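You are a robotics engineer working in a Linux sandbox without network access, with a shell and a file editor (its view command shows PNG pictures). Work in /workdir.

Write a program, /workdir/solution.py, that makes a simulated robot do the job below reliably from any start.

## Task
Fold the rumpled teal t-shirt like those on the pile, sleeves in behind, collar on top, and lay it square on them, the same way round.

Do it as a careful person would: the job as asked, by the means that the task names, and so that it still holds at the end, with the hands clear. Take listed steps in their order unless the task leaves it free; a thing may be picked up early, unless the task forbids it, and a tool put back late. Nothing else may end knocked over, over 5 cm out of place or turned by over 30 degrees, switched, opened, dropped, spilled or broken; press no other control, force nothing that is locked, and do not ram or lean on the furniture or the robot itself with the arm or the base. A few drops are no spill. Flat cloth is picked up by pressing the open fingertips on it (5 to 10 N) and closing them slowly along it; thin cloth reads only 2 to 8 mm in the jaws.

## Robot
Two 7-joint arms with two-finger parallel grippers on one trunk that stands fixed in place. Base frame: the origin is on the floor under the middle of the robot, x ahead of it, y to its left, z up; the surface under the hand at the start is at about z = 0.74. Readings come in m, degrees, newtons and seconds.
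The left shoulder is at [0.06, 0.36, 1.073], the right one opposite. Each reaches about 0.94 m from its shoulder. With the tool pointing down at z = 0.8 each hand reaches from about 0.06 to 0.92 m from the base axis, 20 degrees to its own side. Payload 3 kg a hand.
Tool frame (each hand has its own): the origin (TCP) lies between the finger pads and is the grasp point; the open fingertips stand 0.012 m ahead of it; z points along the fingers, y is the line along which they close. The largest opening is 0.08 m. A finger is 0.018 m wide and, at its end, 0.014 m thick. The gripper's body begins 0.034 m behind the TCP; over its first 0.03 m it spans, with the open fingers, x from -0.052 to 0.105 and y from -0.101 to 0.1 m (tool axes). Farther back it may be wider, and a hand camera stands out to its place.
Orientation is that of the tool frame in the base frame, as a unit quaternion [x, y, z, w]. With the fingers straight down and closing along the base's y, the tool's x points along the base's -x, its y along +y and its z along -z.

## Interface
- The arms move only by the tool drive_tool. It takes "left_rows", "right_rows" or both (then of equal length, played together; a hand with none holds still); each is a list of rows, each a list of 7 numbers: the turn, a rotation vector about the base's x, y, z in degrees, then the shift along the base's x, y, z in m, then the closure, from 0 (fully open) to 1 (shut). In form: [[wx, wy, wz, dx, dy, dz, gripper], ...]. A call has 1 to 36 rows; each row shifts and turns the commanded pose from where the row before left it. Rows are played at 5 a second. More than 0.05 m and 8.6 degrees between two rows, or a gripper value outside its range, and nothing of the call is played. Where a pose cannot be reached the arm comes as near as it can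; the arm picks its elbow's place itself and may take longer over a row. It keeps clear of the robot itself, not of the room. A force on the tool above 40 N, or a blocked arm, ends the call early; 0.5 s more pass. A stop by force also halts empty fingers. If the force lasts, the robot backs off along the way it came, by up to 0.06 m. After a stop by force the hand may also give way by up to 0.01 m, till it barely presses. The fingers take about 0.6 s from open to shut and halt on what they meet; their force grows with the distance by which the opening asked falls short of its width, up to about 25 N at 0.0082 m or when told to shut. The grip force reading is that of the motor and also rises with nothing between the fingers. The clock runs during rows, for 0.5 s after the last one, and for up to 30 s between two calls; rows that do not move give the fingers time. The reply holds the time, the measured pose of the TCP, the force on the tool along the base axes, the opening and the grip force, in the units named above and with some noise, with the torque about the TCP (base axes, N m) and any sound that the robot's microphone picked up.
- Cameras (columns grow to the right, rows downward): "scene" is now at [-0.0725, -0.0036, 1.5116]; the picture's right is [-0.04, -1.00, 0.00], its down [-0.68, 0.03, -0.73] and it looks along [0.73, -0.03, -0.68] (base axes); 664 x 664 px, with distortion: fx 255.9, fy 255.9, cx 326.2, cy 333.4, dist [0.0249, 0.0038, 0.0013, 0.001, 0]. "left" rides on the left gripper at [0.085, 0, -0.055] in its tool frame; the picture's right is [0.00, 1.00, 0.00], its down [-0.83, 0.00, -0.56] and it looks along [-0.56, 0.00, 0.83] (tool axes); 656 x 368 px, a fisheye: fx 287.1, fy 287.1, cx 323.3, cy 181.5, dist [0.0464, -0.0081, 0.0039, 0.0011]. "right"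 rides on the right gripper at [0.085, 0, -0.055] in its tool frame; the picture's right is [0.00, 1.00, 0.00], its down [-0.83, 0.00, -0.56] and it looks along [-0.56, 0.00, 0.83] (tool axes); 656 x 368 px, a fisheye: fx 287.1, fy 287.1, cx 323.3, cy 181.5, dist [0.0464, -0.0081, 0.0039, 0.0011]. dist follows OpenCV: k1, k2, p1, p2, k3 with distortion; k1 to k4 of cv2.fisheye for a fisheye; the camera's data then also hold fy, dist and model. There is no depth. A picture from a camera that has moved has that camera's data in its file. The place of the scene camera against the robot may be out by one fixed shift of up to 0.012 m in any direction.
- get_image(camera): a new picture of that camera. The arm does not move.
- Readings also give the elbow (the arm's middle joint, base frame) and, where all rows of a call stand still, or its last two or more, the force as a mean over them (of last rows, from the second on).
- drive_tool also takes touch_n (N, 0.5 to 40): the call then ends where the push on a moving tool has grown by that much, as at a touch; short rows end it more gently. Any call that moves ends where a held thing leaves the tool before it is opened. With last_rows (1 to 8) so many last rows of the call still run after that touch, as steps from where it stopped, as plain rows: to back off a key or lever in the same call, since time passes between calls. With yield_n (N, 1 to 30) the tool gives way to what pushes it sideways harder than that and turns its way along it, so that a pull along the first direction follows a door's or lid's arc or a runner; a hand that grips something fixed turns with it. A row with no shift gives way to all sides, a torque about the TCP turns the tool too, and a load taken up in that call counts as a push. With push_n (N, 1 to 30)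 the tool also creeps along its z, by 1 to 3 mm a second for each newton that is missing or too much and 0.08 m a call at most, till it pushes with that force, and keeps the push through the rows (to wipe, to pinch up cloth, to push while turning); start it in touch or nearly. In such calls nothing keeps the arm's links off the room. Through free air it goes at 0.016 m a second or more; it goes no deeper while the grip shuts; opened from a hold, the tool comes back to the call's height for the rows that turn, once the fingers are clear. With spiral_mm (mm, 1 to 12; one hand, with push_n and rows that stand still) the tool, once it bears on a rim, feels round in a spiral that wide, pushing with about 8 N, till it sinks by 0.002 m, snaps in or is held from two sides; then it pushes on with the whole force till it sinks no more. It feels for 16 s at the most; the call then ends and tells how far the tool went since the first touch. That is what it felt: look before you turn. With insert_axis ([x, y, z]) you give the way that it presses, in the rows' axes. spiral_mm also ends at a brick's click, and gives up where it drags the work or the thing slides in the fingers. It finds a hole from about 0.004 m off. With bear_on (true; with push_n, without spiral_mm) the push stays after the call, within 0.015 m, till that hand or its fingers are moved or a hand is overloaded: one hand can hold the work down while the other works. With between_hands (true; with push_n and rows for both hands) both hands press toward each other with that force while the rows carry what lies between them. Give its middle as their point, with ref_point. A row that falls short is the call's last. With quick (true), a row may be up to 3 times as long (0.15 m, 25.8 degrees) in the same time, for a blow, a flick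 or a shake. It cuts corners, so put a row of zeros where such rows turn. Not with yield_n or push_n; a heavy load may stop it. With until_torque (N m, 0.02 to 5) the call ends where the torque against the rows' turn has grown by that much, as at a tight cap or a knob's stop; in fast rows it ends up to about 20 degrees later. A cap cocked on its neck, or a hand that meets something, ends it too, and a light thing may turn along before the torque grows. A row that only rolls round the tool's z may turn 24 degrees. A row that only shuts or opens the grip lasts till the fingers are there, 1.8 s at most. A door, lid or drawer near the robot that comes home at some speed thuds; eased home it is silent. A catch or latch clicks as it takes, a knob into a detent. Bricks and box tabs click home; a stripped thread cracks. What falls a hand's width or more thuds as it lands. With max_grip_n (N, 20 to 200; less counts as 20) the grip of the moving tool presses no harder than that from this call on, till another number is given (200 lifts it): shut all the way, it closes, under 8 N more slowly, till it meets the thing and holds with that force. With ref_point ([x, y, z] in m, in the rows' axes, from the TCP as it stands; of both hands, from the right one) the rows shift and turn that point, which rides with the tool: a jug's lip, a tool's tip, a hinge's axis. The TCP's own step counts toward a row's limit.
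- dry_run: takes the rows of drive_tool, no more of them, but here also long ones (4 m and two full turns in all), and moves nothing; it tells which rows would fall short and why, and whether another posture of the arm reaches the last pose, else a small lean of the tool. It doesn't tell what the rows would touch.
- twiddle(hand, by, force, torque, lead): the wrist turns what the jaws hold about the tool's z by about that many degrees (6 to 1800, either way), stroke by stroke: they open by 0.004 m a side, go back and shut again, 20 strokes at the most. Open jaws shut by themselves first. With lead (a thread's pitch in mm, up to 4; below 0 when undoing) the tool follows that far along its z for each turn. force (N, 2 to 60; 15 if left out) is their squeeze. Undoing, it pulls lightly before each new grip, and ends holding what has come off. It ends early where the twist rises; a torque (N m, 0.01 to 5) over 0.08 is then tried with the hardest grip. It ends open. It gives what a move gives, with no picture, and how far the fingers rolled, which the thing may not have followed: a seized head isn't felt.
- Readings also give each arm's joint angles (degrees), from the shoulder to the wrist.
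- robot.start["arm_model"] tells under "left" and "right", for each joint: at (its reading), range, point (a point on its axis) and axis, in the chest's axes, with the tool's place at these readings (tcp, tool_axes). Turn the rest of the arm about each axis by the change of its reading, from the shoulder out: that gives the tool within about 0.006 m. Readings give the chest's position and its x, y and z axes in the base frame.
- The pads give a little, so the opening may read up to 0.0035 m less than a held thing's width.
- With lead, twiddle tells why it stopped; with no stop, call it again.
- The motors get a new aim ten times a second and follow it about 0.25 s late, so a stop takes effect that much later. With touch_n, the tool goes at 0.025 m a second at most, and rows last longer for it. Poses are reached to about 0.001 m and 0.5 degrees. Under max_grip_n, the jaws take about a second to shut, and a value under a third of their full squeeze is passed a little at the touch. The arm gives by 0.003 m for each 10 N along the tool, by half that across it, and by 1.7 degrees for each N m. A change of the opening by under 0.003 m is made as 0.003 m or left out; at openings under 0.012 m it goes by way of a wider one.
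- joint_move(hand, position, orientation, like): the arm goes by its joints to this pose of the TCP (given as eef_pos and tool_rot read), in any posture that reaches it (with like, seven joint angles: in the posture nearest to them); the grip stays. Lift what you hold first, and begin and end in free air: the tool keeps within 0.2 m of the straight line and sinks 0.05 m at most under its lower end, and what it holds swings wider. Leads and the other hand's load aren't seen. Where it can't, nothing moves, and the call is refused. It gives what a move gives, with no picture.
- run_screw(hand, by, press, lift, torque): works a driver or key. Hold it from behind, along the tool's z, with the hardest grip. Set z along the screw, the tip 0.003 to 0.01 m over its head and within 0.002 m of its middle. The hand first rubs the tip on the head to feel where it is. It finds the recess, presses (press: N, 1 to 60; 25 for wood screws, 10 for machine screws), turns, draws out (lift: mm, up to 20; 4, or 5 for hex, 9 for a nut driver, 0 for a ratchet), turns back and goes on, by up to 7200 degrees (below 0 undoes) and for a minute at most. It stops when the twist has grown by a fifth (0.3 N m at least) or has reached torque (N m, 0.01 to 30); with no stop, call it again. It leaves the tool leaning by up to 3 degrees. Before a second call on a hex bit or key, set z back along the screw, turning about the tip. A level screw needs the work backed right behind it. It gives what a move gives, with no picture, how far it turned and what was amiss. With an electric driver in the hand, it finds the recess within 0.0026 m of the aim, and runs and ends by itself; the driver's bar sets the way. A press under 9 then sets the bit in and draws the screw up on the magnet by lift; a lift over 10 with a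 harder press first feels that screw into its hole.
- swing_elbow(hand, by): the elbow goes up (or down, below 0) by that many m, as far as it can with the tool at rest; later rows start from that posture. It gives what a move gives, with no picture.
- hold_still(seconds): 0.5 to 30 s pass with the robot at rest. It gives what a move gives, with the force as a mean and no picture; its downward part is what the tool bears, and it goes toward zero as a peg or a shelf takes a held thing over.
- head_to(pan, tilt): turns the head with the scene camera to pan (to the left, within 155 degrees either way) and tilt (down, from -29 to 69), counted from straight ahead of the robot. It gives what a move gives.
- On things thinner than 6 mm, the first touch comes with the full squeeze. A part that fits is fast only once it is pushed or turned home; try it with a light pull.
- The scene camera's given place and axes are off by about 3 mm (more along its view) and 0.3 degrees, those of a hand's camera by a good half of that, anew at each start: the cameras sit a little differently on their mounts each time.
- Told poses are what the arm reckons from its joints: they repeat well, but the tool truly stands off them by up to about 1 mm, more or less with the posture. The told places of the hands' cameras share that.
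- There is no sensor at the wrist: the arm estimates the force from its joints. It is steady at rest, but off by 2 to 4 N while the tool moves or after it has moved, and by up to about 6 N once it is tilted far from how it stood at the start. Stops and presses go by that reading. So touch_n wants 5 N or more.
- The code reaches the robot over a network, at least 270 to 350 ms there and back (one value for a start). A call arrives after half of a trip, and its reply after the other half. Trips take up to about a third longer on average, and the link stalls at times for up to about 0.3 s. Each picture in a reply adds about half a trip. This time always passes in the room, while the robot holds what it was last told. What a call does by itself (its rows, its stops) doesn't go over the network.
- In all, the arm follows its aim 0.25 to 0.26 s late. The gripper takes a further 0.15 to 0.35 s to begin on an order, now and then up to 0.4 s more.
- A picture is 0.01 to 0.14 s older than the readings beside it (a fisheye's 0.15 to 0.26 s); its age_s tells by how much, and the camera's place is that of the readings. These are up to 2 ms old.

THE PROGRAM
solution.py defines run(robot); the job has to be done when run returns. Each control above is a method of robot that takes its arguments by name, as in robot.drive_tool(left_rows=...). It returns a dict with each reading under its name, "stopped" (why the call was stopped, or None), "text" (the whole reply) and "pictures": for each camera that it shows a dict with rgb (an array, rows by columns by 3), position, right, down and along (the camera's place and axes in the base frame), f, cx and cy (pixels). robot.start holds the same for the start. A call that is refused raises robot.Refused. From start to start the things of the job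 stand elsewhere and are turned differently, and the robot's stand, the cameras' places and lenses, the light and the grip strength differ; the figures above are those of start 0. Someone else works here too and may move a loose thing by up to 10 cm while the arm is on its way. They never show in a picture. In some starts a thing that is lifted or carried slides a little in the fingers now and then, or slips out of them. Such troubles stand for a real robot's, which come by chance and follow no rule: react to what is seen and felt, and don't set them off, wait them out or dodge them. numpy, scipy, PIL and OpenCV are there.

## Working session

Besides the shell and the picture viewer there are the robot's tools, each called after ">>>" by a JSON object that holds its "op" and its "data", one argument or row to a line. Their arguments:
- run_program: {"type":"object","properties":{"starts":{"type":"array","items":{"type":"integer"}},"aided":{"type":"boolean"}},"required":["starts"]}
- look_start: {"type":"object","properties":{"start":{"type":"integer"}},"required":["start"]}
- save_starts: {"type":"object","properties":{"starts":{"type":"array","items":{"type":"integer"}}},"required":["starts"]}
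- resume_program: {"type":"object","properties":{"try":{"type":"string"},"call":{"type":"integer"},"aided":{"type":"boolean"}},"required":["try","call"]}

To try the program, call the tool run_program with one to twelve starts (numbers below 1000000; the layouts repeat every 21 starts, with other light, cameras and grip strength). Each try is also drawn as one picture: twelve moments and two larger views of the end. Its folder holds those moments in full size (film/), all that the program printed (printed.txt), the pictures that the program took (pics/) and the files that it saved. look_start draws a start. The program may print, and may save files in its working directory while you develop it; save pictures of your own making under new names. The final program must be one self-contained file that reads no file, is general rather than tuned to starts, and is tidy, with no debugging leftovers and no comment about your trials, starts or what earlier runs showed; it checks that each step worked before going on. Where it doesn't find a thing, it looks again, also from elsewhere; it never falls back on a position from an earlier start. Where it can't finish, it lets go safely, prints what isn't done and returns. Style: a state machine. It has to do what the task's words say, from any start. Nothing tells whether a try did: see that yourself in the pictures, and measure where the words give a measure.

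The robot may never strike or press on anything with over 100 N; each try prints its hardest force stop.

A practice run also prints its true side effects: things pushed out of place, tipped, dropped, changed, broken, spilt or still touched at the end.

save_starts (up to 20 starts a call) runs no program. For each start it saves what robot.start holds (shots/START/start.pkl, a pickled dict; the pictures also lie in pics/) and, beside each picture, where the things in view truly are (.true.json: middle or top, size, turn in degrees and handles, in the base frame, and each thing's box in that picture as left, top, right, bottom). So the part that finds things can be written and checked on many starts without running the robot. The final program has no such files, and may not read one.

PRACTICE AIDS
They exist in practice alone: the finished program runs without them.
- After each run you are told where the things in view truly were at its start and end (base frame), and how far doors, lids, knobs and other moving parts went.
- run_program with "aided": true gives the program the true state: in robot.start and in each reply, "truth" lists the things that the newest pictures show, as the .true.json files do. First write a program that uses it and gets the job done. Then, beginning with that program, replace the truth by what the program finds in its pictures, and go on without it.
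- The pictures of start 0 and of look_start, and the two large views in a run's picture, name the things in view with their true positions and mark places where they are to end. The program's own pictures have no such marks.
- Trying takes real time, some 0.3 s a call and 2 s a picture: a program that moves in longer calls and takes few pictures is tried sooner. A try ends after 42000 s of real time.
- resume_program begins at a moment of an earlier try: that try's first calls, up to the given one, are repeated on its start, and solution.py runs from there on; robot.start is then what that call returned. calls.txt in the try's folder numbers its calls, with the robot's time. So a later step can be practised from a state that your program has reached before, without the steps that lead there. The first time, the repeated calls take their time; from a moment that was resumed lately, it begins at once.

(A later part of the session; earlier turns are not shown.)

```bash
cd /workdir/dev; cat src/d_job.py
```

```text
# ---------------------------------------------------------------- the job

CUFF_HOLD = np.array([0.233, 0.122])
HEM_HOLD = np.array([0.142, 0.420])
HANG_SPAN = 0.295
ROUGH_SLOPE = 45
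ROUGH_DRIFT = 0.06
ROUGH_INSET = 0.014
TIP_OPENING = 0.04
SIDE_OPENING = 0.035
FAR_CREASE_LOSS = 0.012
NEAR_CREASE_LOSS = 0.019
HEM_NARROWER = 0.004
HALF_ARCH = 0.15
PACKET_OPENING = 0.04
PACKET_LEAN = 22
PACKET_DRAG = 0.02
PACKET_RELEASE = 0.03
LONG_HOLD = 0.42
TIME_LIMIT = 700


def arch(start, end, z_start, z_end, height):
    """Places (xy, z) over which a held edge is turned from start to end."""
    return [(start + share * (end - start), z_start + share * (z_end - z_start) + rise * height)
            for share, rise in ((0.15, 0.5), (0.5, 1.0), (0.8, 0.5), (1.0, 0.0))]


def raised(poses, height):
    return {hand: changed(p, up=height) for hand, p in poses.items()}


def on_fold(middle, z, facing, span, ahead=0, opening=0.0):
    """Both hands on a fold that runs across the bearing it faces. They lean toward each other, the nearer more."""
    poses = {}
    for hand in HANDS:
        outward = SIDE[hand] * left_of(unit(facing))
        lean = ahead * unit(facing) - (20 - 10 * outward[0]) * outward
        poses[hand] = reaching(hand, middle + span / 2 * outward, z, facing - 90 * SIDE[hand], lean, opening)
    return poses


class Job:
    """A state machine: each state is a method that returns the next one."""

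    def __init__(self, robot):
        self.robot, self.arms = robot, Arms(robot)
        self.pile, self.pile_top, self.pile_print = None, None, None
        self.home = None
        self.near, self.right = None, None
        self.shirt = None
        self.stage = 'loose'
        self.trailed = 0
        self.passes = 0
        self.setbacks = 0

    def run(self):
        state = self.survey
        while state:
            self.note('state', state.__name__)
            try:
                state = state()
            except (Interrupted, self.robot.Refused) as why:
                self.note('interrupted', why)
                state = self.recover

    def note(self, *words):
        pass

    # ---- helpers

    @property
    def left(self):
        """The left end of the free part of the mat."""
        return self.pile.corners()[:, 1].min()

    @property
    def middle(self):
        return (self.left + self.right) / 2

    @property
    def width(self):
        """The width to which the shirt is folded."""
        return self.pile.width - 0.002

    @property
    def parking(self):
        """Where the fold of the finished shirt waits while the pile is fetched."""
        return np.array([self.near + 0.02, max(self.right + 0.13, -0.15)])

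    def picture(self, camera):
        return self.robot.get_image(camera=camera)['pictures'][camera]

    def resting(self, hand):
        y = self.home.centre[1] - 0.155 if hand == 'left' else -0.34
        return pose((self.near - 0.02, y), 1.0, -SIDE[hand] * 50, opening=WIDE_OPEN)

    def aside(self):
        """A pose of the right hand that hides nothing on the mat."""
        return changed(self.resting('right'), (-0.08, -0.18))

    def looking(self, y):
        return pose((self.near + 0.11, y), 1.1, 0, (-8, 0), WIDE_OPEN)

    def free_cloth(self, picture, z):
        """The largest piece of cloth beside the pile, or None."""
        view = TopView(picture, z)
        free = ~view.shadow(self.pile.corners(0.012), self.pile_top) & (GRID[..., 1] > self.right - 0.03)
        return next(iter(view.cloths(free)), None)

    def look_at_pile(self, centre):
        look = {'left': pose(centre - [0.01, 0.03], 1.05, 0, (-8, 0), WIDE_OPEN)}
        self.arms.arrange_elbows(look)
        self.arms.move(look | ({'right': self.resting('right')} if self.home else {}), {})
        return self.picture('left')

    def measure_pile(self, picture, guess):
        """Takes the pile's place from a picture, and tells whether it shows near the guess."""
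        stack = find_stack([cloth for cloth in TopView(picture, self.pile_top - 0.018).cloths()
                            if length(cloth.centre - guess) < 0.15])
        if stack:
            self.pile = as_folded_shirt(stack)
            self.pile_print = TopView(picture, self.pile_top - 0.01).print_near(self.pile.centre, 0.1)
            self.note('pile', self.pile.centre, bearing(self.pile.axis), self.pile.widths, self.pile.length, 'print', self.pile_print, self.pile_top)
        return stack is not None

    def clear_of_pile(self, p):
        body = p[:3] + rotation(p).apply([[x, y, -0.034] for x, y in ((0.105, 0), (0, 0.1), (0, -0.1))])
        beside = np.abs((body[:, XY] - self.pile.centre) @ np.array([self.pile.axis, self.pile.across]).T)
        over = (beside < np.array([self.pile.length, self.pile.width]) / 2 + 0.005).all(1)
        return not (over & (body[:, Z] < self.pile_top + 0.006)).any()

    def above_pile(self, p):
        while not self.clear_of_pile(p):
            p = changed(p, up=0.004)
        return p

    def pinch_options(self, hand, point, pleat, opening):
        """(cost, pose) of the ways to pinch at a point, with the pleat running along a bearing."""
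        ahead = heading(hand, point)
        options = []
        for yaw in wrap(pleat) + np.arange(-390, 391, 15):
            if -190 < SIDE[hand] * (yaw - ahead) < 100:
                for tilt in (0, 10, 19, -14, -27):
                    p = pose(point, TOUCH_Z, yaw, tilt * unit(yaw), opening)
                    if stretch(hand, p) < FULL_STRETCH and self.clear_of_pile(p):
                        askew = abs(wrap(2 * (yaw - pleat))) / 2
                        options.append((askew + 0.25 * abs(yaw - ahead + 40 * SIDE[hand]) + 0.3 * abs(tilt), p))
        return sorted(options, key=lambda option: option[0])

    def pair_options(self, targets):
        """(cost, poses) of the ways in which both hands pinch their (point, pleat), the cheapest first."""
        left, right = (self.pinch_options(hand, *targets[hand], SIDE_OPENING)[:30] for hand in HANDS)
        options = []
        for left_cost, left_pose in left:
            for right_cost, right_pose in right:
                poses = {'left': left_pose, 'right': right_pose}
                gap = clearance(poses)
                if gap > 0.14:
                    options.append((left_cost + right_cost + 600 * max(0, 0.22 - gap), poses))
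        return sorted(options, key=lambda option: option[0])

    def on_mat(self, point, inward):
        """A point to pinch, moved into the cloth until there is table under it."""
        for _ in range(10):
            if point[0] > self.near - 0.004 and point[1] > self.right + 0.004:
                break
            point = point + 0.005 * inward
        return point

    def get_ready(self, poses, onward=(), before=()):
        """Sets the elbows for a pinch and what follows it, and tells whether all of that is in reach."""
        legs = [*before, raised(poses, 0.07), poses, *onward]
        self.arms.arrange_elbows(*legs)
        return self.arms.can_reach(*legs)

    def grab(self, poses, height=0.022, before=()):
        """Brings the hands over the poses and pinches there."""
        self.arms.move(*before, raised(poses, height + 0.05), raised(poses, height))
        if not self.arms.pinch(list(poses), min(p[Z] for p in poses.values())):
            self.arms.move(*self.arms.releasing({hand: self.arms.aim[hand] for hand in poses}))
            raise Interrupted('the fingers missed the cloth')
        self.stage = 'loose'

    def carry(self, facing, floor, foot, axis, level):
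        """Lifts the folded shirt by the ends of its fold from the height floor, and lays it front up on level.

        Its front faces the bearing facing once it hangs. Tells whether that was in reach."""
        box, inset = self.box, PACKET_OPENING / 2 - 0.006
        hold, end = box.foot + inset * box.axis, foot + (inset + 0.004) * axis
        span, drop = box.widths[0] - 0.036, box.length - 0.015
        goal = facing + wrap(bearing(axis) - facing)
        high = max(floor, level) + drop + 0.025
        over = hold + 0.06 * box.axis
        grip = on_fold(hold, floor + 0.015, facing, span, opening=PACKET_OPENING)
        lift = [on_fold(hold, floor + 0.045, facing, span) | {'step': 0.015},
                on_fold(over, high, facing, span) | {'step': 0.035}]
        turn = [on_fold(over, high, step, span) for step in np.linspace(facing, goal, int(abs(goal - facing) / 25) + 2)[1:]]
        turn += [on_fold(end + (drop + PACKET_DRAG) * axis, level + drop + 0.025, goal, span, PACKET_LEAN) | {'step': 0.03}]
        last = on_fold(end, level + 0.03, goal, span, PACKET_LEAN)
        lay = [{'rows': 2}, on_fold(end + 0.03 * axis, level + 0.04, goal, span, PACKET_LEAN) | {'step': 0.03},
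               last | {'step': 0.015}]
        self.note('carry', grip['left'], grip['right'], turn[-1]['left'], turn[-1]['right'])
        for before in ([], [{hand: self.resting(hand) for hand in HANDS}]):
            if self.get_ready(grip, lift + turn + lay, before):
                self.grab(grip, 0.035, before)
                self.arms.move(*lift)
                self.note('lifted')
                self.arms.move(*turn)
                self.note('over')
                self.arms.move(*lay, *self.arms.releasing(last, PACKET_RELEASE, -0.01 * axis))
                return True
        return False

    def push_pile(self, goal, side, lean, gap):
        """Slides the pile with the open fingers of the left hand against its left (1) or right (-1) side."""
        def beside(centre, box, gap, z, step):
            xy = centre + side * (box.width / 2 + gap) * box.across
            yaw = bearing(box.axis) + side * box.flare - 90
            return {'left': pose(xy, z, yaw, lean * box.across, WIDE_OPEN), 'step': step}

        pile, home, low = self.pile, self.home, TOUCH_Z + 0.004
        over = beside(pile.centre, pile, -0.12 if side > 0 else gap + 0.02, 0.89, 0.049)
        legs = [beside(pile.centre, pile, gap + 0.016, 0.86, 0.04), beside(pile.centre, pile, gap + 0.016, low, 0.025),
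                beside(pile.centre, pile, gap - 0.006, low, 0.006), beside(goal, home, gap, low, 0.018),
                beside(goal, home, gap + 0.02, low, 0.01), beside(goal, home, gap + 0.02, 0.87, 0.04)]
        self.arms.move(over)
        self.arms.arrange_elbows(*legs, tight=side > 0)
        self.arms.move(*legs)

    # ---- states

    def survey(self):
        """Finds the pile, the shirt and the edges of the mat."""
        for x, y in ((0.64, 0.08), (0.6, 0.18), (0.6, -0.05)):
            self.arms.move({'left': pose((x, y), 1.1, 0, (-8, 0), WIDE_OPEN),
                            'right': pose((0.5, -0.35), 1.02, 50, opening=WIDE_OPEN)}, {})
            overview = self.picture('left')
            cloths = [cloth for cloth in TopView(overview, TABLE_Z + 0.02).cloths() if cloth.area > 0.02]
            stack = find_stack(cloths)
            if stack is None or len(cloths) < 2:
                continue
            edges = find_mat(TopView(overview, TABLE_Z), next(cloth for cloth in cloths if cloth is not stack))
            if edges is None:
                continue
            self.near, self.right = edges
            self.arms.elbow_limit['left'] = stack.centre[1] - 0.055
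            close = self.look_at_pile(stack.centre)
            height = print_height([overview, close], stack.centre)
            if height is None:
                continue
            self.pile_top = height + 0.01
            if self.measure_pile(close, stack.centre):
                self.note('mat', edges)
                self.home = self.pile
                return self.inspect
        print('Not done: the shirt and its pile were not found.')
        return None

    def inspect(self):
        """Looks at the shirt from above with the hands out of the way."""
        if self.stage == 'turned':
            hand, looks = 'right', {'left': self.resting('left'), 'right': self.looking(self.parking[1])}
        else:
            right = self.aside() if self.stage in ('strip', 'packet') else self.resting('right')
            hand, looks = 'left', {'left': self.looking(max(self.middle, 0.0)), 'right': right}
        self.arms.move(looks, {})
        picture = self.picture(hand)
        self.shirt = self.free_cloth(picture, TABLE_Z + {'strip': 0.008, 'packet': 0.012, 'turned': 0.008}.get(self.stage, 0.005))
        pile_stays = hand == 'right' or TopView(picture, self.pile_top - 0.01).print_near(self.pile_print, 0.015) is not None
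        if self.shirt is None or not pile_stays:
            self.note('lost', pile_stays)
            self.setbacks += 1
            return self.survey if self.setbacks < 9 else None
        return self.choose

    def choose(self):
        """Goes on with the next step if the last one came out well, else opens the shirt out again."""
        if self.arms.reading['time'] > TIME_LIMIT:
            print('Not done: the shirt could not be folded in time.')
            return None
        self.note('stage', self.stage, 'area', self.shirt.area, 'print', self.shirt.shows_print)
        if self.stage == 'turned' and self.packet_is_neat(self.home.axis):
            return self.fetch_pile if self.pile is self.home else self.lay_on_pile
        if self.pile is not self.home:
            return self.return_pile
        if self.stage == 'packet' and self.packet_is_neat(self.box.axis):
            return self.turn_over
        if self.stage == 'strip' and self.strip_is_neat():
            return self.fold_in_half
        self.sides = find_sides(self.shirt)
        if not self.sides and self.stage == 'spread':
            self.sides = side_of_triangle(self.shirt)
        self.note('sides', [(s.cuff, s.hem, s.whole) for s in self.sides])
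        if self.stage == 'one side' and self.one_side_is_folded():
            return self.fold_near_side
        return self.take_side if self.sides and self.passes < 6 else self.take_tip

    def take_tip(self):
        """Picks the shirt up by the part that sticks out most."""
        outline = self.shirt.outline
        for tip in outline[np.argsort(-np.linalg.norm(outline - self.shirt.centre, axis=1))[::5]]:
            inward = self.shirt.inward(tip)
            point = self.on_mat(tip + 0.018 * inward, inward)
            options = [(cost - 100 * SIDE[hand] * (point[1] - self.middle), hand, p) for hand in HANDS
                       for cost, p in self.pinch_options(hand, point, bearing(inward), 0.05)[:1]]
            if options:
                break
        else:
            print('Not done: the shirt is out of reach.')
            return None
        _, self.lead, p = min(options, key=lambda option: option[0])
        make_way = [{'left': self.resting('left'), 'right': changed(p, up=0.22)}] if self.lead == 'right' else []
        self.arms.arrange_elbows(*make_way, {self.lead: p})
        self.grab({self.lead: p}, 0.035, make_way)
        self.trailed = self.passes = 0
        return self.trail
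< truncated lines 318-322 >
...], -SIDE[lead] * 60
        start = np.array([self.near + 0.06, self.middle - 0.19 * side])
        end = np.array([min(self.near + 0.3, 0.85), self.middle + 0.26 * side])
        look = {free: self.looking(self.middle - 0.12 * side)}
        release = self.arms.releasing({free: aim[free]}) if aim[free][Z] < 0.9 else [{}]
        self.arms.move(*release[:-1], release[-1] | {lead: changed(aim[lead], up=0.09), 'step': 0.04})
        legs = [{lead: changed(aim[lead], up=0.1), free: self.resting(free)},
                {lead: reaching(lead, start, 1.25, yaw), free: changed(self.resting(free), (-0.08, 0))},
                {lead: reaching(lead, start + 0.75 * (end - start), 0.84, yaw)},
                {lead: reaching(lead, end, 0.8, yaw), free: self.resting(free)}, look, {}]
        self.arms.arrange_elbows(*legs)
        self.arms.move(*legs)
        self.trailed += 1
        for _ in range(3):
            shirt = self.free_cloth(self.picture(free), TABLE_Z + 0.005)
            if shirt is None:
                break
            tip = shirt.farthest_from(end)
            inward = shirt.inward(tip)
            point = self.on_mat(tip + 0.016 * inward, inward)
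            options = [p for _, p in self.pinch_options(free, point, bearing(inward), TIP_OPENING)
                       if clearance({lead: aim[lead], free: p}) > 0.2]
            self.note('length', length(point - end))
            poses = next(({free: p} for p in options[:4] if self.get_ready({free: p})), None)
            if poses is None:
                break
            self.arms.move(raised(poses, 0.072), raised(poses, 0.022))
            if self.arms.pinch([free]):
                self.lead, self.span = free, length(point - end)
                return self.spread if self.span > LONG_HOLD or self.trailed >= 4 else self.trail
            self.arms.move(*self.arms.releasing({free: aim[free]}), look, {})
        return self.recover

    def spread(self):
        """Stretches the shirt between both hands and draws it over the table's edge onto the mat."""
        y, gap, far = max(0.02, self.right + 0.27), self.near - 0.08, min(self.near + 0.305, 0.832)

        def both(x, z, span, yaw):
            return {hand: reaching(hand, (x, y + SIDE[hand] * span / 2), z, -SIDE[hand] * yaw) for hand in HANDS}

        self.arms.move(raised(self.arms.aim, 0.1))
        legs = [both(gap + 0.16, 1.12, self.span - 0.02, 70), both(gap, 1.14, self.span - 0.02, 70)]
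        self.arms.arrange_elbows(*legs, both(gap, 0.8, self.span + 0.04, 70), both(far, 0.785, self.span + 0.04, 40))
        self.arms.move(*legs)
        self.arms.play(self.arms.plan([both(gap, 1.14, self.span + 0.08, 70) | {'step': 0.005}]), touch_n=5)
        span = self.arms.aim['left'][1] - self.arms.aim['right'][1] - 0.01
        self.note('span', self.span, span)
        slack = both(far, 0.772, span - 0.03, 40)
        self.arms.move(both(gap - 0.04, 0.85, span, 70), both(self.near - 0.02, 0.79, span, 70),
                       both(self.near + 0.2, 0.785, span, 60), both(far, 0.785, span, 40), slack,
                       *self.arms.releasing(slack))
        self.stage = 'spread'
        return self.inspect

    def is_rough(self, side):
        """Whether the hem's corner of a side lies doubled, so that the shirt cannot come out smooth from it."""
        return self.stage == 'spread' or not side.whole

    def side_targets(self, side):
        """Where to pinch the sleeve and the hem of one side, and how the pleats shall run."""
        down = towards(side.frame.to_table(ARMPIT), side.hem)
        corners = ((side.cuff, 0.018, -side.frame.out),
                   (side.hem, ROUGH_INSET if self.is_rough(side) else 0.02, self.shirt.inward(side.hem)))
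        return [(self.on_mat(corner + inset * inward, inward), bearing(down)) for corner, inset, inward in corners]

    def take_side(self):
        """Pinches a sleeve and the hem's corner below it."""
        options = []
        for side in self.sides:
            cuff, hem = self.side_targets(side)
            for hand in HANDS:
                crossed = -300 * SIDE[hand] * (cuff[0][1] - hem[0][1])
                for cost, poses in self.pair_options({hand: cuff, OTHER[hand]: hem})[:40]:
                    camera_inside = unit(poses[OTHER[hand]][YAW]) @ (hem[0] - cuff[0]) > 0
                    options.append((cost + crossed + 30 * camera_inside, hand, self.is_rough(side), poses))
        for cost, self.sleeve_hand, self.rough, poses in sorted(options, key=lambda option: option[0])[:12]:
            self.note('try', cost, self.sleeve_hand, self.rough, poses['left'], poses['right'], clearance(poses))
            if self.get_ready(poses):
                self.grab(poses)
                self.passes += 1
                return self.fold_far_side
        return self.take_tip

    def fold_far_side(self):
        """Draws the shirt flat onto the mat by one side, and turns that side over.

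        A doubled hem hangs lowest at first, so that it drops open."""
        aim, sleeve, hem = self.arms.aim, self.sleeve_hand, OTHER[self.sleeve_hand]
        yaws = {}
        for hand in HANDS:
            twist = aim[hand][YAW] - bearing(aim[OTHER[hand]][XY] - aim[hand][XY])
            yaws[hand] = -SIDE[hand] * (90 if abs(wrap(twist)) < 120 else -70)
        y = max(0.02, self.right + 0.29) if sleeve == 'right' else 0.02
        gap, centre = self.near - 0.1, max(self.near + 0.225, 0.76)
        crease = centre + self.width / 2 + FAR_CREASE_LOSS
        lead = CUFF_HOLD[0] - HEM_HOLD[0]
        level = min(HANG_SPAN, length(aim[sleeve][XY] - aim[hem][XY]) - 0.005) if self.rough else HANG_SPAN
        hanging, dip = 0.93 * np.hypot(level, lead) * unit(ROUGH_SLOPE) if self.rough else (level, lead)
        drift = ROUGH_DRIFT * self.rough * SIDE[hem]

        def both(hem_x, hem_z, sleeve_x, sleeve_z, lean=0, span=level, shift=0.0):
            return {hand: reaching(hand, (x, y + shift + SIDE[hand] * span / 2), z, yaws[hand], (lean, 0))
                    for hand, x, z in ((hem, hem_x, hem_z), (sleeve, sleeve_x, sleeve_z))}

        hang = [both(self.near + 0.05, 1.22 - dip, self.near + 0.05, 1.22, span=hanging, shift=drift / 2),
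                both(gap, 1.26 - dip, gap, 1.26, span=hanging, shift=drift)]
        draw = [both(gap - 0.02, 0.86, gap - 0.02, 0.86 + (dip + lead) / 2, span=(hanging + level) / 2, shift=drift),
                both(self.near - 0.01, 0.8, self.near + 0.075, 0.85, shift=drift), both(centre + 0.01, 0.8, centre + 0.09, 0.84),
                both(centre + 0.115, 0.82, centre + 0.12, 0.945) | {'step': 0.035}]
        self.arms.move(raised(aim, 0.08))
        self.arms.arrange_elbows(*hang, *draw)
        self.arms.move(*hang)
        self.note('hang')
        self.arms.move(*draw)
        seen = self.free_cloth(self.picture('scene'), TABLE_Z + 0.005)
        face_up = seen is not None and seen.shows_print
        self.note('face up', face_up, 'yaws', yaws, 'sleeve', sleeve)
        end = both(2 * (crease - HEM_NARROWER) - centre - HEM_HOLD[0], 0.768, 2 * crease - centre - CUFF_HOLD[0], 0.768, 14)
        self.arms.move(both(crease - 0.01, 0.8, crease - 0.015, 0.875, 14) | {'step': 0.03},
                       end | {'step': 0.03}, *self.arms.releasing(end, shift=(-0.01, 0)))
        self.stage = 'loose' if face_up or self.rough else 'one side'
        return self.inspect

    def one_side_is_folded(self):
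        """Whether the near half lies flat, back up, and the far side's crease runs straight beside the neck."""
        for side in self.sides:
            if side.frame.out[0] > -0.8 or self.shirt.shows_print:
                continue
            misfit, frame = WHOLE_SIDE.refit(self.shirt, side.frame)
            out, down = frame.to_shirt(self.shirt.points).T
            line, wavy = edge_line(down, out, 0.05, 0.39, -1)
            offsets = -np.polyval(line, [0.05, 0.39])
            self.note('one side', 'misfit', misfit, 'crease', offsets, 'wavy', wavy, 'hem', frame.to_shirt(side.hem), 'cuff', frame.to_shirt(side.cuff), 'origin', frame.origin, bearing(frame.down))
            if misfit < 0.008 and np.abs(offsets - self.width / 2).max() < 0.04 and wavy < 0.025 and frame.to_shirt(side.hem)[1] > 0.405:
                ends = frame.to_table([[np.polyval(line, v), v] for v in (0.0, HEM[1])])
                along = towards(*ends)
                self.side = side
                self.crease = Frame(ends[0], along, left_of(along) * np.sign(left_of(along) @ frame.out))
                return True
        return False

    def fold_near_side(self):
        """Draws the shirt to the near edge of the mat and turns its near side over."""
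        self.collar_way = way = -np.sign(self.crease.down[1])
        sleeve = 'left' if way > 0 else 'right'
        targets = dict(zip((sleeve, OTHER[sleeve]), self.side_targets(self.side)))
        hem_y = min(-0.13, self.left - 0.04 - HEM[1]) if way > 0 else max(0.2, self.right + 0.03 + HEM[1])
        far_x = max(self.near + 0.012, 0.545) + self.width
        goal = Frame(np.array([far_x, hem_y + way * HEM[1]]), np.array([0, -way]), np.array([-1, 0]))
        places = {}
        for hand, (point, _) in targets.items():
            held = self.crease.to_shirt(point)
            flap = held[0] - self.width - NEAR_CREASE_LOSS + (0 if hand == sleeve else 2 * HEM_NARROWER)
            start, end = goal.to_table(held), goal.to_table(held - [2 * flap, 0])
            places[hand] = [(point - [0.008, 0], 0.763), (start, 0.765)] + arch(start, end, 0.76, 0.772, 0.85 * flap)
            self.note(hand, 'held', held, 'flap', flap)
        for _, poses in self.pair_options(targets)[:8]:
            legs = [{hand: self.above_pile(reaching(hand, *places[hand][i], poses[hand][YAW])) for hand in HANDS}
                    | {'step': step} for i, step in enumerate((0.01, 0.035, 0.04, 0.04, 0.04, 0.04))]
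            self.note('try', poses['left'], poses['right'], clearance(poses))
            if self.get_ready(poses, legs):
                self.grab(poses)
                self.arms.move(*legs, *self.arms.releasing({hand: legs[-1][hand] for hand in HANDS}, shift=(0.01, 0)))
                self.stage = 'strip'
                return self.inspect
        return self.take_side

    def strip_is_neat(self):
        self.box = box = Oblong(self.shirt, np.array([0, self.collar_way]))
        self.note('strip', 'centre', box.centre, bearing(box.axis), 'widths', box.widths, 'length', box.length, 'wavy', box.wavy, 'skew', box.skew, 'notch', box.notch)
        return np.abs(box.widths - self.width).max() < 0.06 and abs(box.length - HEM[1]) < 0.05

    def fold_in_half(self):
        """Carries the middle of the hem over to the collar."""
        box = self.box
        point = box.foot + (SIDE_OPENING / 2 - 0.004) * box.axis
        fold = box.foot + (box.length - self.pile.length + 0.012) * box.axis
        end = 2 * fold - point - 0.015 * box.axis
        places = zip(arch(point, end, 0.765, 0.785, HALF_ARCH), (0, 10, 25, 28), (0.025, 0.04, 0.04, 0.03))
        places = [(xy, z, -tilt * box.axis, step) for (xy, z), tilt, step in places]
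        for _, grip in self.pinch_options('left', point, bearing(box.across), SIDE_OPENING)[:4]:
            legs = [{'left': self.above_pile(reaching('left', xy, z, grip[YAW], lean)), 'step': step}
                    for xy, z, lean, step in places]
            self.note('half', grip, legs[-1]['left'])
            if self.get_ready({'left': grip}, legs):
                self.grab({'left': grip}, 0.03)
                self.arms.move(*legs, *self.arms.releasing({'left': legs[-1]['left']}, shift=0.012 * box.axis))
                self.stage = 'packet'
                return self.inspect
        return self.take_tip

    def packet_is_neat(self, axis):
        self.box = box = Oblong(self.shirt, axis)
        self.note('packet', 'foot', box.foot, bearing(box.axis), 'widths', box.widths, 'length', box.length, 'wavy', box.wavy, 'skew', box.skew, 'fill', box.fill, 'notch', box.notch)
        return abs(box.width - self.width) < 0.06 and abs(box.length - self.pile.length) < 0.06

    def turn_over(self):
        """Lays the folded shirt down front up, the same way round as the pile, on the right of the mat."""
        if not self.carry(bearing(-self.box.axis), TABLE_Z, self.parking, self.home.axis, TABLE_Z):
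            return self.take_tip
        self.stage = 'turned'
        return self.inspect

    def fetch_pile(self):
        """Slides the pile to where both hands reach it."""
        if not self.measure_pile(self.look_at_pile(self.pile.centre), self.pile.centre):
            raise Interrupted('the pile is not in view')
        self.home = self.pile
        goal = np.array([max(self.near + 0.11, 0.66), self.parking[1] + 0.3])
        self.push_pile(goal, 1, 10, 0.011)
        if not self.measure_pile(self.look_at_pile(goal), goal):
            raise Interrupted('the pile is not in view')
        return self.inspect

    def lay_on_pile(self):
        """Lays the folded shirt on the pile."""
        pile = self.pile
        foot = pile.foot + (pile.length - self.box.length) / 2 * pile.axis
        if not self.carry(bearing(self.box.axis), TABLE_Z, foot, pile.axis, self.pile_top):
            self.stage = 'loose'
            return self.return_pile
        self.stage = 'laid'
        self.look_at_pile(pile.centre)
        return self.return_pile

    def return_pile(self):
        """Slides the pile back to where it stood."""
        self.arms.move({'right': self.resting('right')})
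        self.push_pile(self.home.centre, -1, 40, 0.014)
        self.pile = self.home
        return self.verify if self.stage == 'laid' else self.inspect

    def verify(self):
        self.look_at_pile(self.pile.centre)
        self.arms.move({'left': self.looking(self.middle + 0.1)}, {})
        self.picture('left')
        return None

    def recover(self):
        """Puts down over the mat whatever is held, opens the hands and starts again from a look."""
        arms = self.arms
        holding = arms.holding()
        if any(arms.aim[hand][0] < self.near + 0.1 or arms.aim[hand][Z] > 0.85 for hand in holding):
            shift = np.array([self.near + 0.22, self.middle]) - np.mean([arms.aim[hand][XY] for hand in holding], 0)
            places = {hand: arms.aim[hand][XY] + shift for hand in holding}
            for z in (1.0, 0.82):
                arms.play(arms.plan([{hand: reaching(hand, places[hand], z, arms.aim[hand][YAW]) if hand in holding
                                      else self.resting(hand) for hand in HANDS}]))
        low = {hand: arms.aim[hand] for hand in HANDS if arms.aim[hand][Z] < 0.9}
        if low:
            arms.play(arms.plan(arms.releasing(low)))
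        self.setbacks += 1
        if self.setbacks > 8:
            print('Not done: too many setbacks.')
            return None
        return self.inspect if self.pile else self.survey


def run(robot):
    Job(robot).run()
```

```bash
cd /workdir/dev; cat fake2.py; cat fake.py; cat dig.sh
```

```text
"""kinematic stand-in with scripted silhouettes: crashes, row limits, reach, clearances"""
import numpy; numpy.set_printoptions(suppress=True,linewidth=200)
import pickle,sys,numpy as np,os,json,glob,cv2,time
from scipy.spatial.transform import Rotation as Rot
sys.path.insert(0,'/workdir/dev')
from cam import load
from ik import Arm
ARM={h:Arm(h) for h in('left','right')}
SRC=sys.argv[1]
class Fake:
    class Refused(Exception): pass
    def __init__(s,k,ns):
        s.ns=ns; s.k=k
        s.start=pickle.load(open(f'/workdir/shots/{k}/start.pkl','rb')); s.st=dict(s.start); s.st['stopped']=None; s.st['text']='time:'
        s.first=load(glob.glob(f'/workdir/runs/005_start{k}/p01*.png')[0]); s.npic=0; s.rel={}; s.job=None; s.said=set(); s.gap={}; s.swings=[]
        s.yaw={h:0.0 for h in ('left','right')}
    def dry_run(s,**kw):
        s.st['time']+=.35; ok=True; ns=s.ns; Q={h:np.radians(s.st[h+'_joint angles']) for h in ARM}
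        cur={h:[np.array(s.st[h+'_eef_pos']),Rot.from_quat(s.st[h+'_tool_rot'])] for h in ARM}
        for h in ARM:
            rows=kw.get(h+'_rows') or []; assert len(rows)<=36 and sum(np.linalg.norm(r[3:6]) for r in rows)<4 and sum(np.linalg.norm(r[:3]) for r in rows)<720
            for r in rows:
                cur[h][0]=cur[h][0]+r[3:6]; cur[h][1]=Rot.from_rotvec(r[:3],degrees=True)*cur[h][1]
                Q[h]=ARM[h].step(Q[h],cur[h][0],cur[h][1].as_matrix(),it=8)
                if np.linalg.norm(ARM[h].fk(Q[h])[0]-cur[h][0])>0.004: ok=False
        return {'text':'every row is in reach' if ok else 'short','stopped':None}
    def joint_move(s,hand,position,orientation,like):
        q=ARM[hand].step(np.radians(like),np.array(position),Rot.from_quat(orientation).as_matrix(),it=30)
        s.st[hand+'_joint angles']=np.degrees(q).tolist(); s.st[hand+'_elbow']=ARM[hand].fk(q)[2][3].tolist(); s.st['time']+=2; s.swings.append((s.state,hand[0],round(np.degrees(q[2])))); s.st['stopped']=None
        return dict(s.st)
    def hold_still(s,seconds): s.st['time']+=seconds+.35; return dict(s.st)
    def get_image(s,camera):
        s.st['time']+=0.45; s.npic+=1
        if s.state=='survey':
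            if s.st['left_eef_pos'][1]<0.3: return {'text':'','stopped':None,'pictures':{camera:s.first}}
            return {'text':'','stopped':None,'pictures':{camera:load(glob.glob(f'/workdir/runs/005_start{s.k}/p0[23]_tip_left.png')[0])}}
        if s.job.stage=='loose' and s.prev=='survey': return {'text':'','stopped':None,'pictures':{camera:s.first}}
        return {'text':'','stopped':None,'pictures':{camera:{**s.first,'fake':1,'cam':camera}}}
    def warn(s,what,*a):
        key=(what,s.state,a[0])
        if key not in s.said: s.said.add(key); print('  ',s.k,s.state,what,*a)
    def drive_tool(s,**kw):
        ns=s.ns; J=s.job; cur={}
        for h in ('left','right'): cur[h]=[np.array(s.st[h+'_eef_pos']),Rot.from_quat(s.st[h+'_tool_rot'])]
        n=len(kw.get('left_rows') or kw['right_rows']); assert 1<=n<=36; stop=None
        for i in range(n):
            P={}
            for h in cur:
                rows=kw.get(h+'_rows')
                if rows:
                    assert len(rows)==n; r=rows[i]
                    assert np.linalg.norm(r[:3])<=8.6 and np.linalg.norm(r[3:6])<=0.05 and 0<=r[6]<=1,r
                    cur[h][0]=cur[h][0]+r[3:6]; cur[h][1]=Rot.from_rotvec(r[:3],degrees=True)*cur[h][1]
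                    if s.st[h+'_grip_width']<0.005 and r[6]<0.99: s.rel[h]=cur[h][0][:2].copy()
                    s.st[h+'_grip_width']=max(0.004,0.08*(1-r[6]))
                p,R=cur[h]
                if 'touch_n' in kw and i==5 and p[2]>1: stop='the force changed by as much'
                if 'touch_n' in kw and p[2]<0.755 and rows: p[2]=0.755; stop='the force changed by as much'
                ax=R.apply([0,0,1]); lean=np.degrees(np.arccos(min(1,-ax[2])))*ax[:2]/max(1e-9,np.linalg.norm(ax[:2]))
                yaw=ns['bearing']((ns['leaning'](lean).inv()*R).apply([-1,0,0])); s.yaw[h]+=ns['wrap'](yaw-s.yaw[h])
                P[h]=q=ns['pose'](p[:2],p[2],s.yaw[h],lean)
                if not rows: continue
                jq=ARM[h].step(np.radians(s.st[h+'_joint angles']),p,R.as_matrix()); s.st[h+'_joint angles']=np.degrees(jq).tolist(); x,_,JP,_=ARM[h].fk(jq); s.st[h+'_elbow']=JP[3].tolist()
                if np.linalg.norm(x-p)>0.006: s.warn('IK',h,np.round(q,3),np.round(np.degrees(jq)),round(np.linalg.norm(x-p),3))
                if h=='left' and J and J.pile is not None:
                    py=J.pile.centre[1]; hx=J.pile.centre[0]+0.011-0.373; e=JP[3]; seg=e+np.linspace(0,1,24)[:,None]*(JP[5]-e); near=seg[np.abs(seg[:,0]-hx)<0.03]
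                    m=min(py+0.10-0.13-e[1], np.hypot(max(0,abs(e[0]-hx)-0.065),max(0,py+0.04-0.13-e[1]))+min(0,py+0.04-0.13-e[1])*(abs(e[0]-hx)<0.065), py+0.04-0.09-near[:,1].max(initial=-1))
                    if m<s.gap.get(s.state,(9,))[0]: s.gap[s.state]=(round(float(m),3),np.round(e[:2],2).tolist(),np.round(p,2).tolist(),round(np.degrees(jq[2])))
                sp=ns['stretch'](h,q)
                if sp>0.708: s.warn('REACH',h,round(sp,3),np.round(q,3))
                if not -205<ns['SIDE'][h]*(q[3]-ns['heading'](h,q[:2]))<115: s.warn('YAW',h,np.round(q,3))
                body=p+R.apply([[x,y,z] for x,y in((.105,.03),(.105,-.03),(-.04,.1),(-.04,-.1),(.03,.1),(.03,-.1)) for z in (-.034,)]+[[x,y,-.2] for x,y in((.07,0),(-.07,0),(0,.07),(0,-.07))])
                if J and J.pile is not None:
                    if (body[body[:,0]>J.near-0.03][:,2]<0.743).any(): s.warn('TABLE',h,np.round(q,3),round(body[:,2].min(),3))
                    if ((body[:,0]<J.near+0.0)&(body[:,1]>J.pile.centre[1]+0.05)).any(): s.warn('DOOR',h,np.round(q,3))
                    if not J.clear_of_pile(q): s.warn('PILE',h,np.round(q,3))
            if ns['clearance'](P)<0.2: s.warn('CLOSE','',round(ns['clearance'](P),3),np.round(P['left'],2),np.round(P['right'],2))
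            s.st['time']+=0.2
            if stop: break
        for h in cur: s.st[h+'_eef_pos']=cur[h][0].tolist(); s.st[h+'_tool_rot']=cur[h][1].as_quat().tolist()
        s.st['time']+=0.9; s.st['stopped']=stop
        return dict(s.st)
def scripted(f,ns):
    J=f.job; H=ns['HALF_SHIRT']; whole=np.vstack([H,H[::-1]*[-1,1]]); lo=ns['left_of']; tw=ns['towards']
    if f.state=='trail':
        a=J.arms.aim[J.lead][:2]; d=tw(a,np.array([J.near+0.06,J.middle-0.19*ns['SIDE'][J.lead]])); L=0.36 if J.trailed<1+f.k%2 else 0.46
        return [np.array([a,a+d*L/2+lo(d)*.06,a+d*L,a+d*L/2-lo(d)*.06])]
    if f.prev=='spread':
        h='left' if f.k//2%2 else 'right'; a,b=f.rel[h],f.rel[ns['OTHER'][h]]
        A,B=np.array([.142,.42]),np.array([-.233,.122]); d=tw(A,B); loc=np.c_[(whole-A)@d,(whole-A)@lo(d)]
        e=tw(a,b); n=lo(e)*-np.sign(lo(e)[0]); out=[]
        for sg in (1,-1):
            Q=loc*[1,sg]; C=[]
            for p,q in zip(Q,np.roll(Q,-1,0)):
                if p[1]>=0: C.append(p)
                if p[1]*q[1]<0: C.append(p+(q-p)*p[1]/(p[1]-q[1]))
            C=np.array(C); out.append(a+C[:,:1]*e+C[:,1:]*n)
        return out
    if f.prev=='fold_far_side' or f.state=='fold_far_side':
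        sl=J.sleeve_hand; e=ns['SIDE'][sl]; c=max(J.near+0.225,0.76); y=f.rel.get(sl,np.zeros(2))[1]+e*0.124
        w=whole.copy(); w[:,0]=np.minimum(w[:,0],0.0925)
        return [np.c_[c+w[:,0],y-e*w[:,1]]]
    e=J.collar_way; hy=f.hem=(f.rel['right' if e>0 else 'left'][1]-e*0.014) if f.prev=='fold_near_side' else f.hem; x=max(J.near+0.012,0.545)+0.0925
    w=whole.copy(); w[:,0]=np.clip(w[:,0],-0.0925,0.0925)
    if f.prev=='fold_in_half': w[:,1]=np.minimum(w[:,1],0.21)
    return [np.c_[x+w[:,0],hy+e*(0.434-w[:,1])]]
os.makedirs('/tmp/fk',exist_ok=True); os.chdir('/tmp/fk')
for k in map(int,sys.argv[2:]):
    ns={}; exec(compile(open(SRC).read(),'solution.py','exec'),ns); f=Fake(k,ns); f.state=f.prev=None
    TV=ns['TopView']; init=TV.__init__
    def fake_init(self,picture,z):
        init(self,picture,z)
        if 'fake' not in picture or f.state in('verify','lay_on_pile'): return
        self.teal&=ns['GRID'][...,1]>f.job.left-0.01; m=np.zeros(self.teal.shape,np.uint8)
        for P in scripted(f,ns): cv2.fillPoly(m,[np.round(ns['to_cells'](P)[:,::-1]).astype(np.int32)],1)
        self.teal|=m>0; self.orange&=m==0
        if picture['cam']=='scene' and f.k%3==0 and f.flips==1: self.orange|=m>0
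    TV.__init__=fake_init; f.flips=0
    DJ=ns['DevJob']; note=DJ.note
    def nt(s,*w):
        f.job=s
        if w[0]=='state':
            if f.state not in('inspect','choose'): f.prev=f.state
            f.state=w[1]; f.flips+=w[1]=='fold_far_side'
        note(s,*w)
    DJ.note=nt; t=time.process_time(); ns['run'](f); print(k,'time %.0f'%f.st['time'],'cpu %.1f'%(time.process_time()-t),f.state,f.swings,''.join('\n      %s %s'%(k,v) for k,v in f.gap.items() if v[0]<0.035))
    os.system(f'cp log.txt log{k}.txt')
"""kinematic stand-in for the robot: catches crashes, row limits and reach"""
import pickle,sys,numpy as np,os,json
from scipy.spatial.transform import Rotation as Rot
class Fake:
    class Refused(Exception): pass
    def __init__(s,k):
        s.start=pickle.load(open(f'/workdir/shots/{k}/start.pkl','rb')); s.start['truth']=json.load(open(f'/workdir/shots/{k}/pics/000_scene.true.json'))['things']
        s.st=dict(s.start)
    def head_to(s,pan,tilt): return dict(s.st)
    def hold_still(s,seconds): s.st['time']+=seconds+.35; return dict(s.st)
    def get_image(s,camera): s.st['time']+=0.45; return {**s.st,'pictures':{camera:s.start['pictures']['left' if camera!='scene' else camera]}}
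    def drive_tool(s,**kw):
        for h in ('left','right'):
            rows=kw.get(h+'_rows')
            if not rows: continue
            assert len(rows)<=36
            p=np.array(s.st[h+'_eef_pos']); R=Rot.from_quat(s.st[h+'_tool_rot']); q=3 if kw.get('quick') else 1; worst=0
            for r in rows:
                assert np.linalg.norm(r[:3])<=8.6*q and np.linalg.norm(r[3:6])<=0.05*q and 0<=r[6]<=1,r
                p=p+r[3:6]; R=Rot.from_rotvec(r[:3],degrees=True)*R; p[2]=max(p[2],0.754)
                z=R.apply([0,0,1]); d=p-0.207*z-[0.06,0.36 if h=='left' else -0.36,1.073]; a=d@z
                sp=np.hypot(a,np.linalg.norm(d-a*z)-0.088)
                if sp>worst: worst=sp; wp=p
            if worst>0.708: print('REACH',h,round(worst,3),np.round(wp,3))
            s.st[h+'_eef_pos']=p.tolist(); s.st[h+'_tool_rot']=R.as_quat().tolist(); s.st[h+'_grip_width']=max(0.003,0.08*(1-rows[-1][6])); n=len(rows)
        s.st['time']+=0.2*n+1.0
        return dict(s.st)
if __name__=='__main__':
    os.makedirs('/tmp/fk',exist_ok=True); os.chdir('/tmp/fk')
    for k in map(int,sys.argv[1:]):
        ns={}; exec(compile(open('/workdir/solution.py').read(),'solution.py','exec'),ns); f=Fake(k); ns['run'](f); print(k,'time',f.st['time'])
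# dig.sh run lanes...
r=$1; shift
for k in "$@"; do echo "== $k"; python3 - /workdir/runs/${r}_start$k/log.txt <<'P'
import sys,re
out=[];t='0';pic=''
for l in open(sys.argv[1]):
    l=l.rstrip()
    m=re.match(r'   c\d+ t=([\d.]+)',l)
    if m: t=m.group(1).split('.')[0]; continue
    if l.startswith('   c'): pic=l.split()[0][1:]; continue
    if re.match(r'state (choose|inspect|survey|trail)|lane|pile|hang|sides \(\)|try|lifted|over|laid|halved',l): continue
    if l.startswith('stage'): l='\n[p%s t%s] '%(pic,t)+l.split(' area')[0][6:]
    if l.startswith('sides'): l='S'
    l=l.replace('state ','>').replace('length ','L').replace('; the commanded pose is now the measured one','')
    l=re.sub(r" yaws \{'left': (\S+), 'right': (\S+)\} sleeve",r' \1 \2',l)
    out.append(l[:210])
print(' '.join(out))
P
done
```

```bash
cd /workdir/dev; sed -n 312,326p src/d_job.py; cat top.py; cat pile.py; cat cam.py | head -60; diff src_015/d_job.py src/d_job.py | head -0; sh dig.sh 015 0 1 2 | cut -c1-420
```

```text
        _, self.lead, p = min(options, key=lambda option: option[0])
        make_way = [{'left': self.resting('left'), 'right': changed(p, up=0.22)}] if self.lead == 'right' else []
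        self.arms.arrange_elbows(*make_way, {self.lead: p})
        self.grab({self.lead: p}, 0.035, make_way)
        self.trailed = self.passes = 0
        return self.trail

    def trail(self):
        """Hangs the shirt from one hand, trails it over the mat and takes its far tip with the other."""
        lead, free, aim = self.lead, OTHER[self.lead], self.arms.aim
        side, yaw = SIDE[lead], -SIDE[lead] * 60
        start = np.array([self.near + 0.06, self.middle - 0.19 * side])
        end = np.array([min(self.near + 0.3, 0.85), self.middle + 0.26 * side])
        look = {free: self.looking(self.middle - 0.12 * side)}
        release = self.arms.releasing({free: aim[free]}) if aim[free][Z] < 0.9 else [{}]
import sys,glob,re
from cam import *
# usage: top.py run cols size lane:call ...  : contrast-stretched top views of the mat
run=sys.argv[1]; cols=int(sys.argv[2]); size=int(sys.argv[3]); ims=[]
for a in sys.argv[4:]:
    k,pat=a.split(':')
    for f in sorted(glob.glob(f'/workdir/runs/{run}_start{k}/p[0-9]*.png')):
        n=os.path.basename(f)[:-4]
        if n.endswith('scene') or not (int(n[1:4])==int(pat) if pat.isdigit() else re.search(pat,n)): continue
        c=load(f); im=ortho(c,0.745,0.48,0.94,-0.28,0.36,0.001).astype(np.float32)
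        r,g,b=np.moveaxis(im,-1,0); m=(r<0.7*np.minimum(g,b)-4)
        v=(g+b)/2; med=np.median(v[m]) if m.any() else 100
        s=np.clip(150+(v/med-1)*330,0,255)
        im[m]=np.stack([s*0.55,s,s],-1)[m]
        im=np.ascontiguousarray(grid(np.clip(im,0,255).astype(np.uint8),0.94,0.36,0.001))
        for o in c['truth']:
            if 'lies_open' in o:
                for key,v in o.items():
                    if isinstance(v,list) and v and isinstance(v[0],list) and len(v)==4 and 'own' in key:
                        for i,p in enumerate(v): cv2.circle(im,(int((0.36-p[1])*1000),int((0.94-p[0])*1000)),4,(255,0,0) if i<2 else (255,0,255),-1)
        cv2.putText(im,f'{k} {n[:-5]}',(5,im.shape[0]-8),0,0.8,(255,255,0),2); ims.append(im)
save('/workdir/dev/o.png',tile(ims,cols,size)); print(len(ims))
import sys,glob,re
from cam import *
# usage: pile.py run lanes pattern cols size : top views round the pile
run=sys.argv[1]; lanes=sys.argv[2].split(','); pat=sys.argv[3]; cols=int(sys.argv[4]); size=int(sys.argv[5])
ims=[]
for k in lanes:
    L=open(f'/workdir/runs/{run}_start{k}/log.txt').read()
    m=re.search(r'pile \[([\d.]+),([\d.]+)\]',L); px,py=float(m[1]),float(m[2])
    for f in sorted(glob.glob(f'/workdir/runs/{run}_start{k}/p[0-9]*.png')):
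        n=os.path.basename(f)[:-4]
        if not re.search(pat,n): continue
        c=load(f); s=0.0007
        x1,y1=px+0.18,py+0.17
        im=np.ascontiguousarray(np.clip(ortho(c,0.79 if 'survey' not in n else 0.773,px-0.18,x1,py-0.17,y1,s)*1.0,0,255).astype(np.uint8))
        P=lambda x,y:(int((y1-y)/s),int((x1-x)/s))
        cv2.rectangle(im,P(px+0.1145,py+0.0905),P(px-0.1145,py-0.0905),(255,255,0),1)
        cv2.putText(im,f'{k} {n}',(5,im.shape[0]-10),0,0.7,(255,255,255),2); ims.append(im)
save('/workdir/dev/o.png',tile(ims,cols,size)); print(len(ims))
import numpy as np, cv2
def project(c, P):
    P=np.asarray(P,float); d=P-np.asarray(c['position'])
    x=d@np.asarray(c['right']); y=d@np.asarray(c['down']); z=d@np.asarray(c['along'])
    k=np.asarray(c['dist'])
    if c['model']=='fisheye':
        r=np.hypot(x,y)+1e-12; th=np.arctan2(r,z); t2=th*th
        td=th*(1+t2*(k[0]+t2*(k[1]+t2*(k[2]+t2*k[3]))))
        u=x/r*td; v=y/r*td
    else:
        z=np.maximum(z,1e-3); a=x/z;b=y/z;r2=a*a+b*b
        g=1+r2*(k[0]+r2*(k[1]+r2*k[4]))
        u=a*g+2*k[2]*a*b+k[3]*(r2+2*a*a); v=b*g+k[2]*(r2+2*b*b)+2*k[3]*a*b
    return np.stack([c['cx']+c['f']*u,c['cy']+c['fy']*v],-1)
def ortho(c,z=0.74,x0=0.35,x1=1.15,y0=-0.45,y1=0.8,res=0.002):
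    xs=np.arange(x1,x0,-res); ys=np.arange(y1,y0,-res)
    X,Y=np.meshgrid(xs,ys,indexing='ij')
    uv=project(c,np.stack([X,Y,np.full_like(X,z)],-1)).astype(np.float32)
    return cv2.remap(np.ascontiguousarray(c['rgb']),uv[...,0],uv[...,1],cv2.INTER_CUBIC)
def grid(im,x1=1.15,y1=0.8,res=0.002,step=0.1):
    im=im.copy();H,W=im.shape[:2]
    for x in np.arange(-1,2,step):
        r=int(round((x1-x)/res))
        if 0<=r<H:
            im[r,::4]=(255,255,0); cv2.putText(im,'%.2f'%x,(2,r-2),0,0.35,(255,0,0),1)
    for y in np.arange(-1,2,step):
        c=int(round((y1-y)/res))
        if 0<=c<W:
            im[::4,c]=(255,255,0); cv2.putText(im,'%.2f'%y,(c+2,10),0,0.35,(255,0,0),1)
    return im
def save(p,im): cv2.imwrite(p,im[...,::-1])
import json,glob,os
def load(p):
    c=json.load(open(p[:-4]+'.json')); c['rgb']=cv2.imread(p)[...,::-1].copy(); return c
def tile(ims,n,size=None):
    if size: ims=[cv2.resize(i,(int(i.shape[1]*size/i.shape[0]),size),interpolation=cv2.INTER_AREA if size<i.shape[0] else cv2.INTER_CUBIC) for i in ims]
    H=max(i.shape[0] for i in ims);W=max(i.shape[1] for i in ims)
    out=np.zeros((H*((len(ims)+n-1)//n),W*n,3),np.uint8)
    for k,i in enumerate(ims): out[k//n*H:k//n*H+i.shape[0],k%n*W:k%n*W+i.shape[1]]=i
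    return out
== 0

[p7 t11] loose >take_tip L0.3759 L0.4584 >spread span 0.4584 0.5284 
[p31 t75] spread S >take_side >fold_far_side face up True -90 -70 left 
[p44 t110] loose S >take_side >fold_far_side face up False -90 90 left 
[p57 t141] one side S one side misfit 0.004775 crease [0.099,0.097] wavy 0.006715 hem [0.149,0.438] cuff [0.245,0.111] origin [0.788,0.28] -85.75 >fold_near_side left held [0.326,0.113] flap 0.1365 right held [0.234,0.424] flap 0.05235 
[p65 t162] strip strip centre [0.665,0.081] 90.67 widths [0.168,0.17] L0.4257 wavy 0.01114 skew -9.538 notch 0.02263 >fold_in_half half [0.667,-0.118,0.755,0.666,0.0,0.0,0.035] [0.663,0.274,0.785,0.666,0.325,-27.998,0.0] 
[p75 t181] packet packet centre [0.662,0.201] 98.3 widths [0.185,0.157] L0.2374 wavy 0.0354 skew 11.4 fill 0.8695 >lay_on_pile ready True 8.297 83.44 >verify
== 1

[p6 t9] loose >take_tip L0.4145 L0.4515 >spread span 0.4515 0.5215 
[p30 t80] spread S >take_side >fold_far_side face up False 70 90 right 
[p43 t111] one side S one side misfit 0.006574 crease [0.076,0.086] wavy 0.005521 hem [0.114,0.424] cuff [0.243,0.121] origin [0.792,-0.18] 92.5 >fold_near_side right held [0.303,0.112] flap 0.1141 left held [0.193,0.4] flap 0.01149 
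[p51 t132] strip strip centre [0.624,0.012] -86.99 widths [0.193,0.172] L0.3908 wavy 0.03722 skew 12.35 notch 0.01419 >fold_in_half half [0.615,0.193,0.755,3.006,0.0,0.0,0.035] [0.632,-0.131,0.785,3.006,9.157,18.845,0.0] 
[p60 t149] packet packet centre [0.632,-0.054] -96.68 widths [0.193,0.172] L0.2577 wavy 0.02827 skew -0.804 fill 0.9054 >lay_on_pile ready True -6.678 -81.56 >verify
== 2

[p7 t11] loose >take_tip L0.4181 L0.4675 >spread span 0.4675 0.5285 
[p33 t81] spread S >take_side >fold_far_side face up False 70 90 right 
[p47 t113] one side >take_tip L0.4065 L0.4089 L0.4058 L0.4184 >spread span 0.4184 0.4884 
[p93 t231] spread S CAP
```

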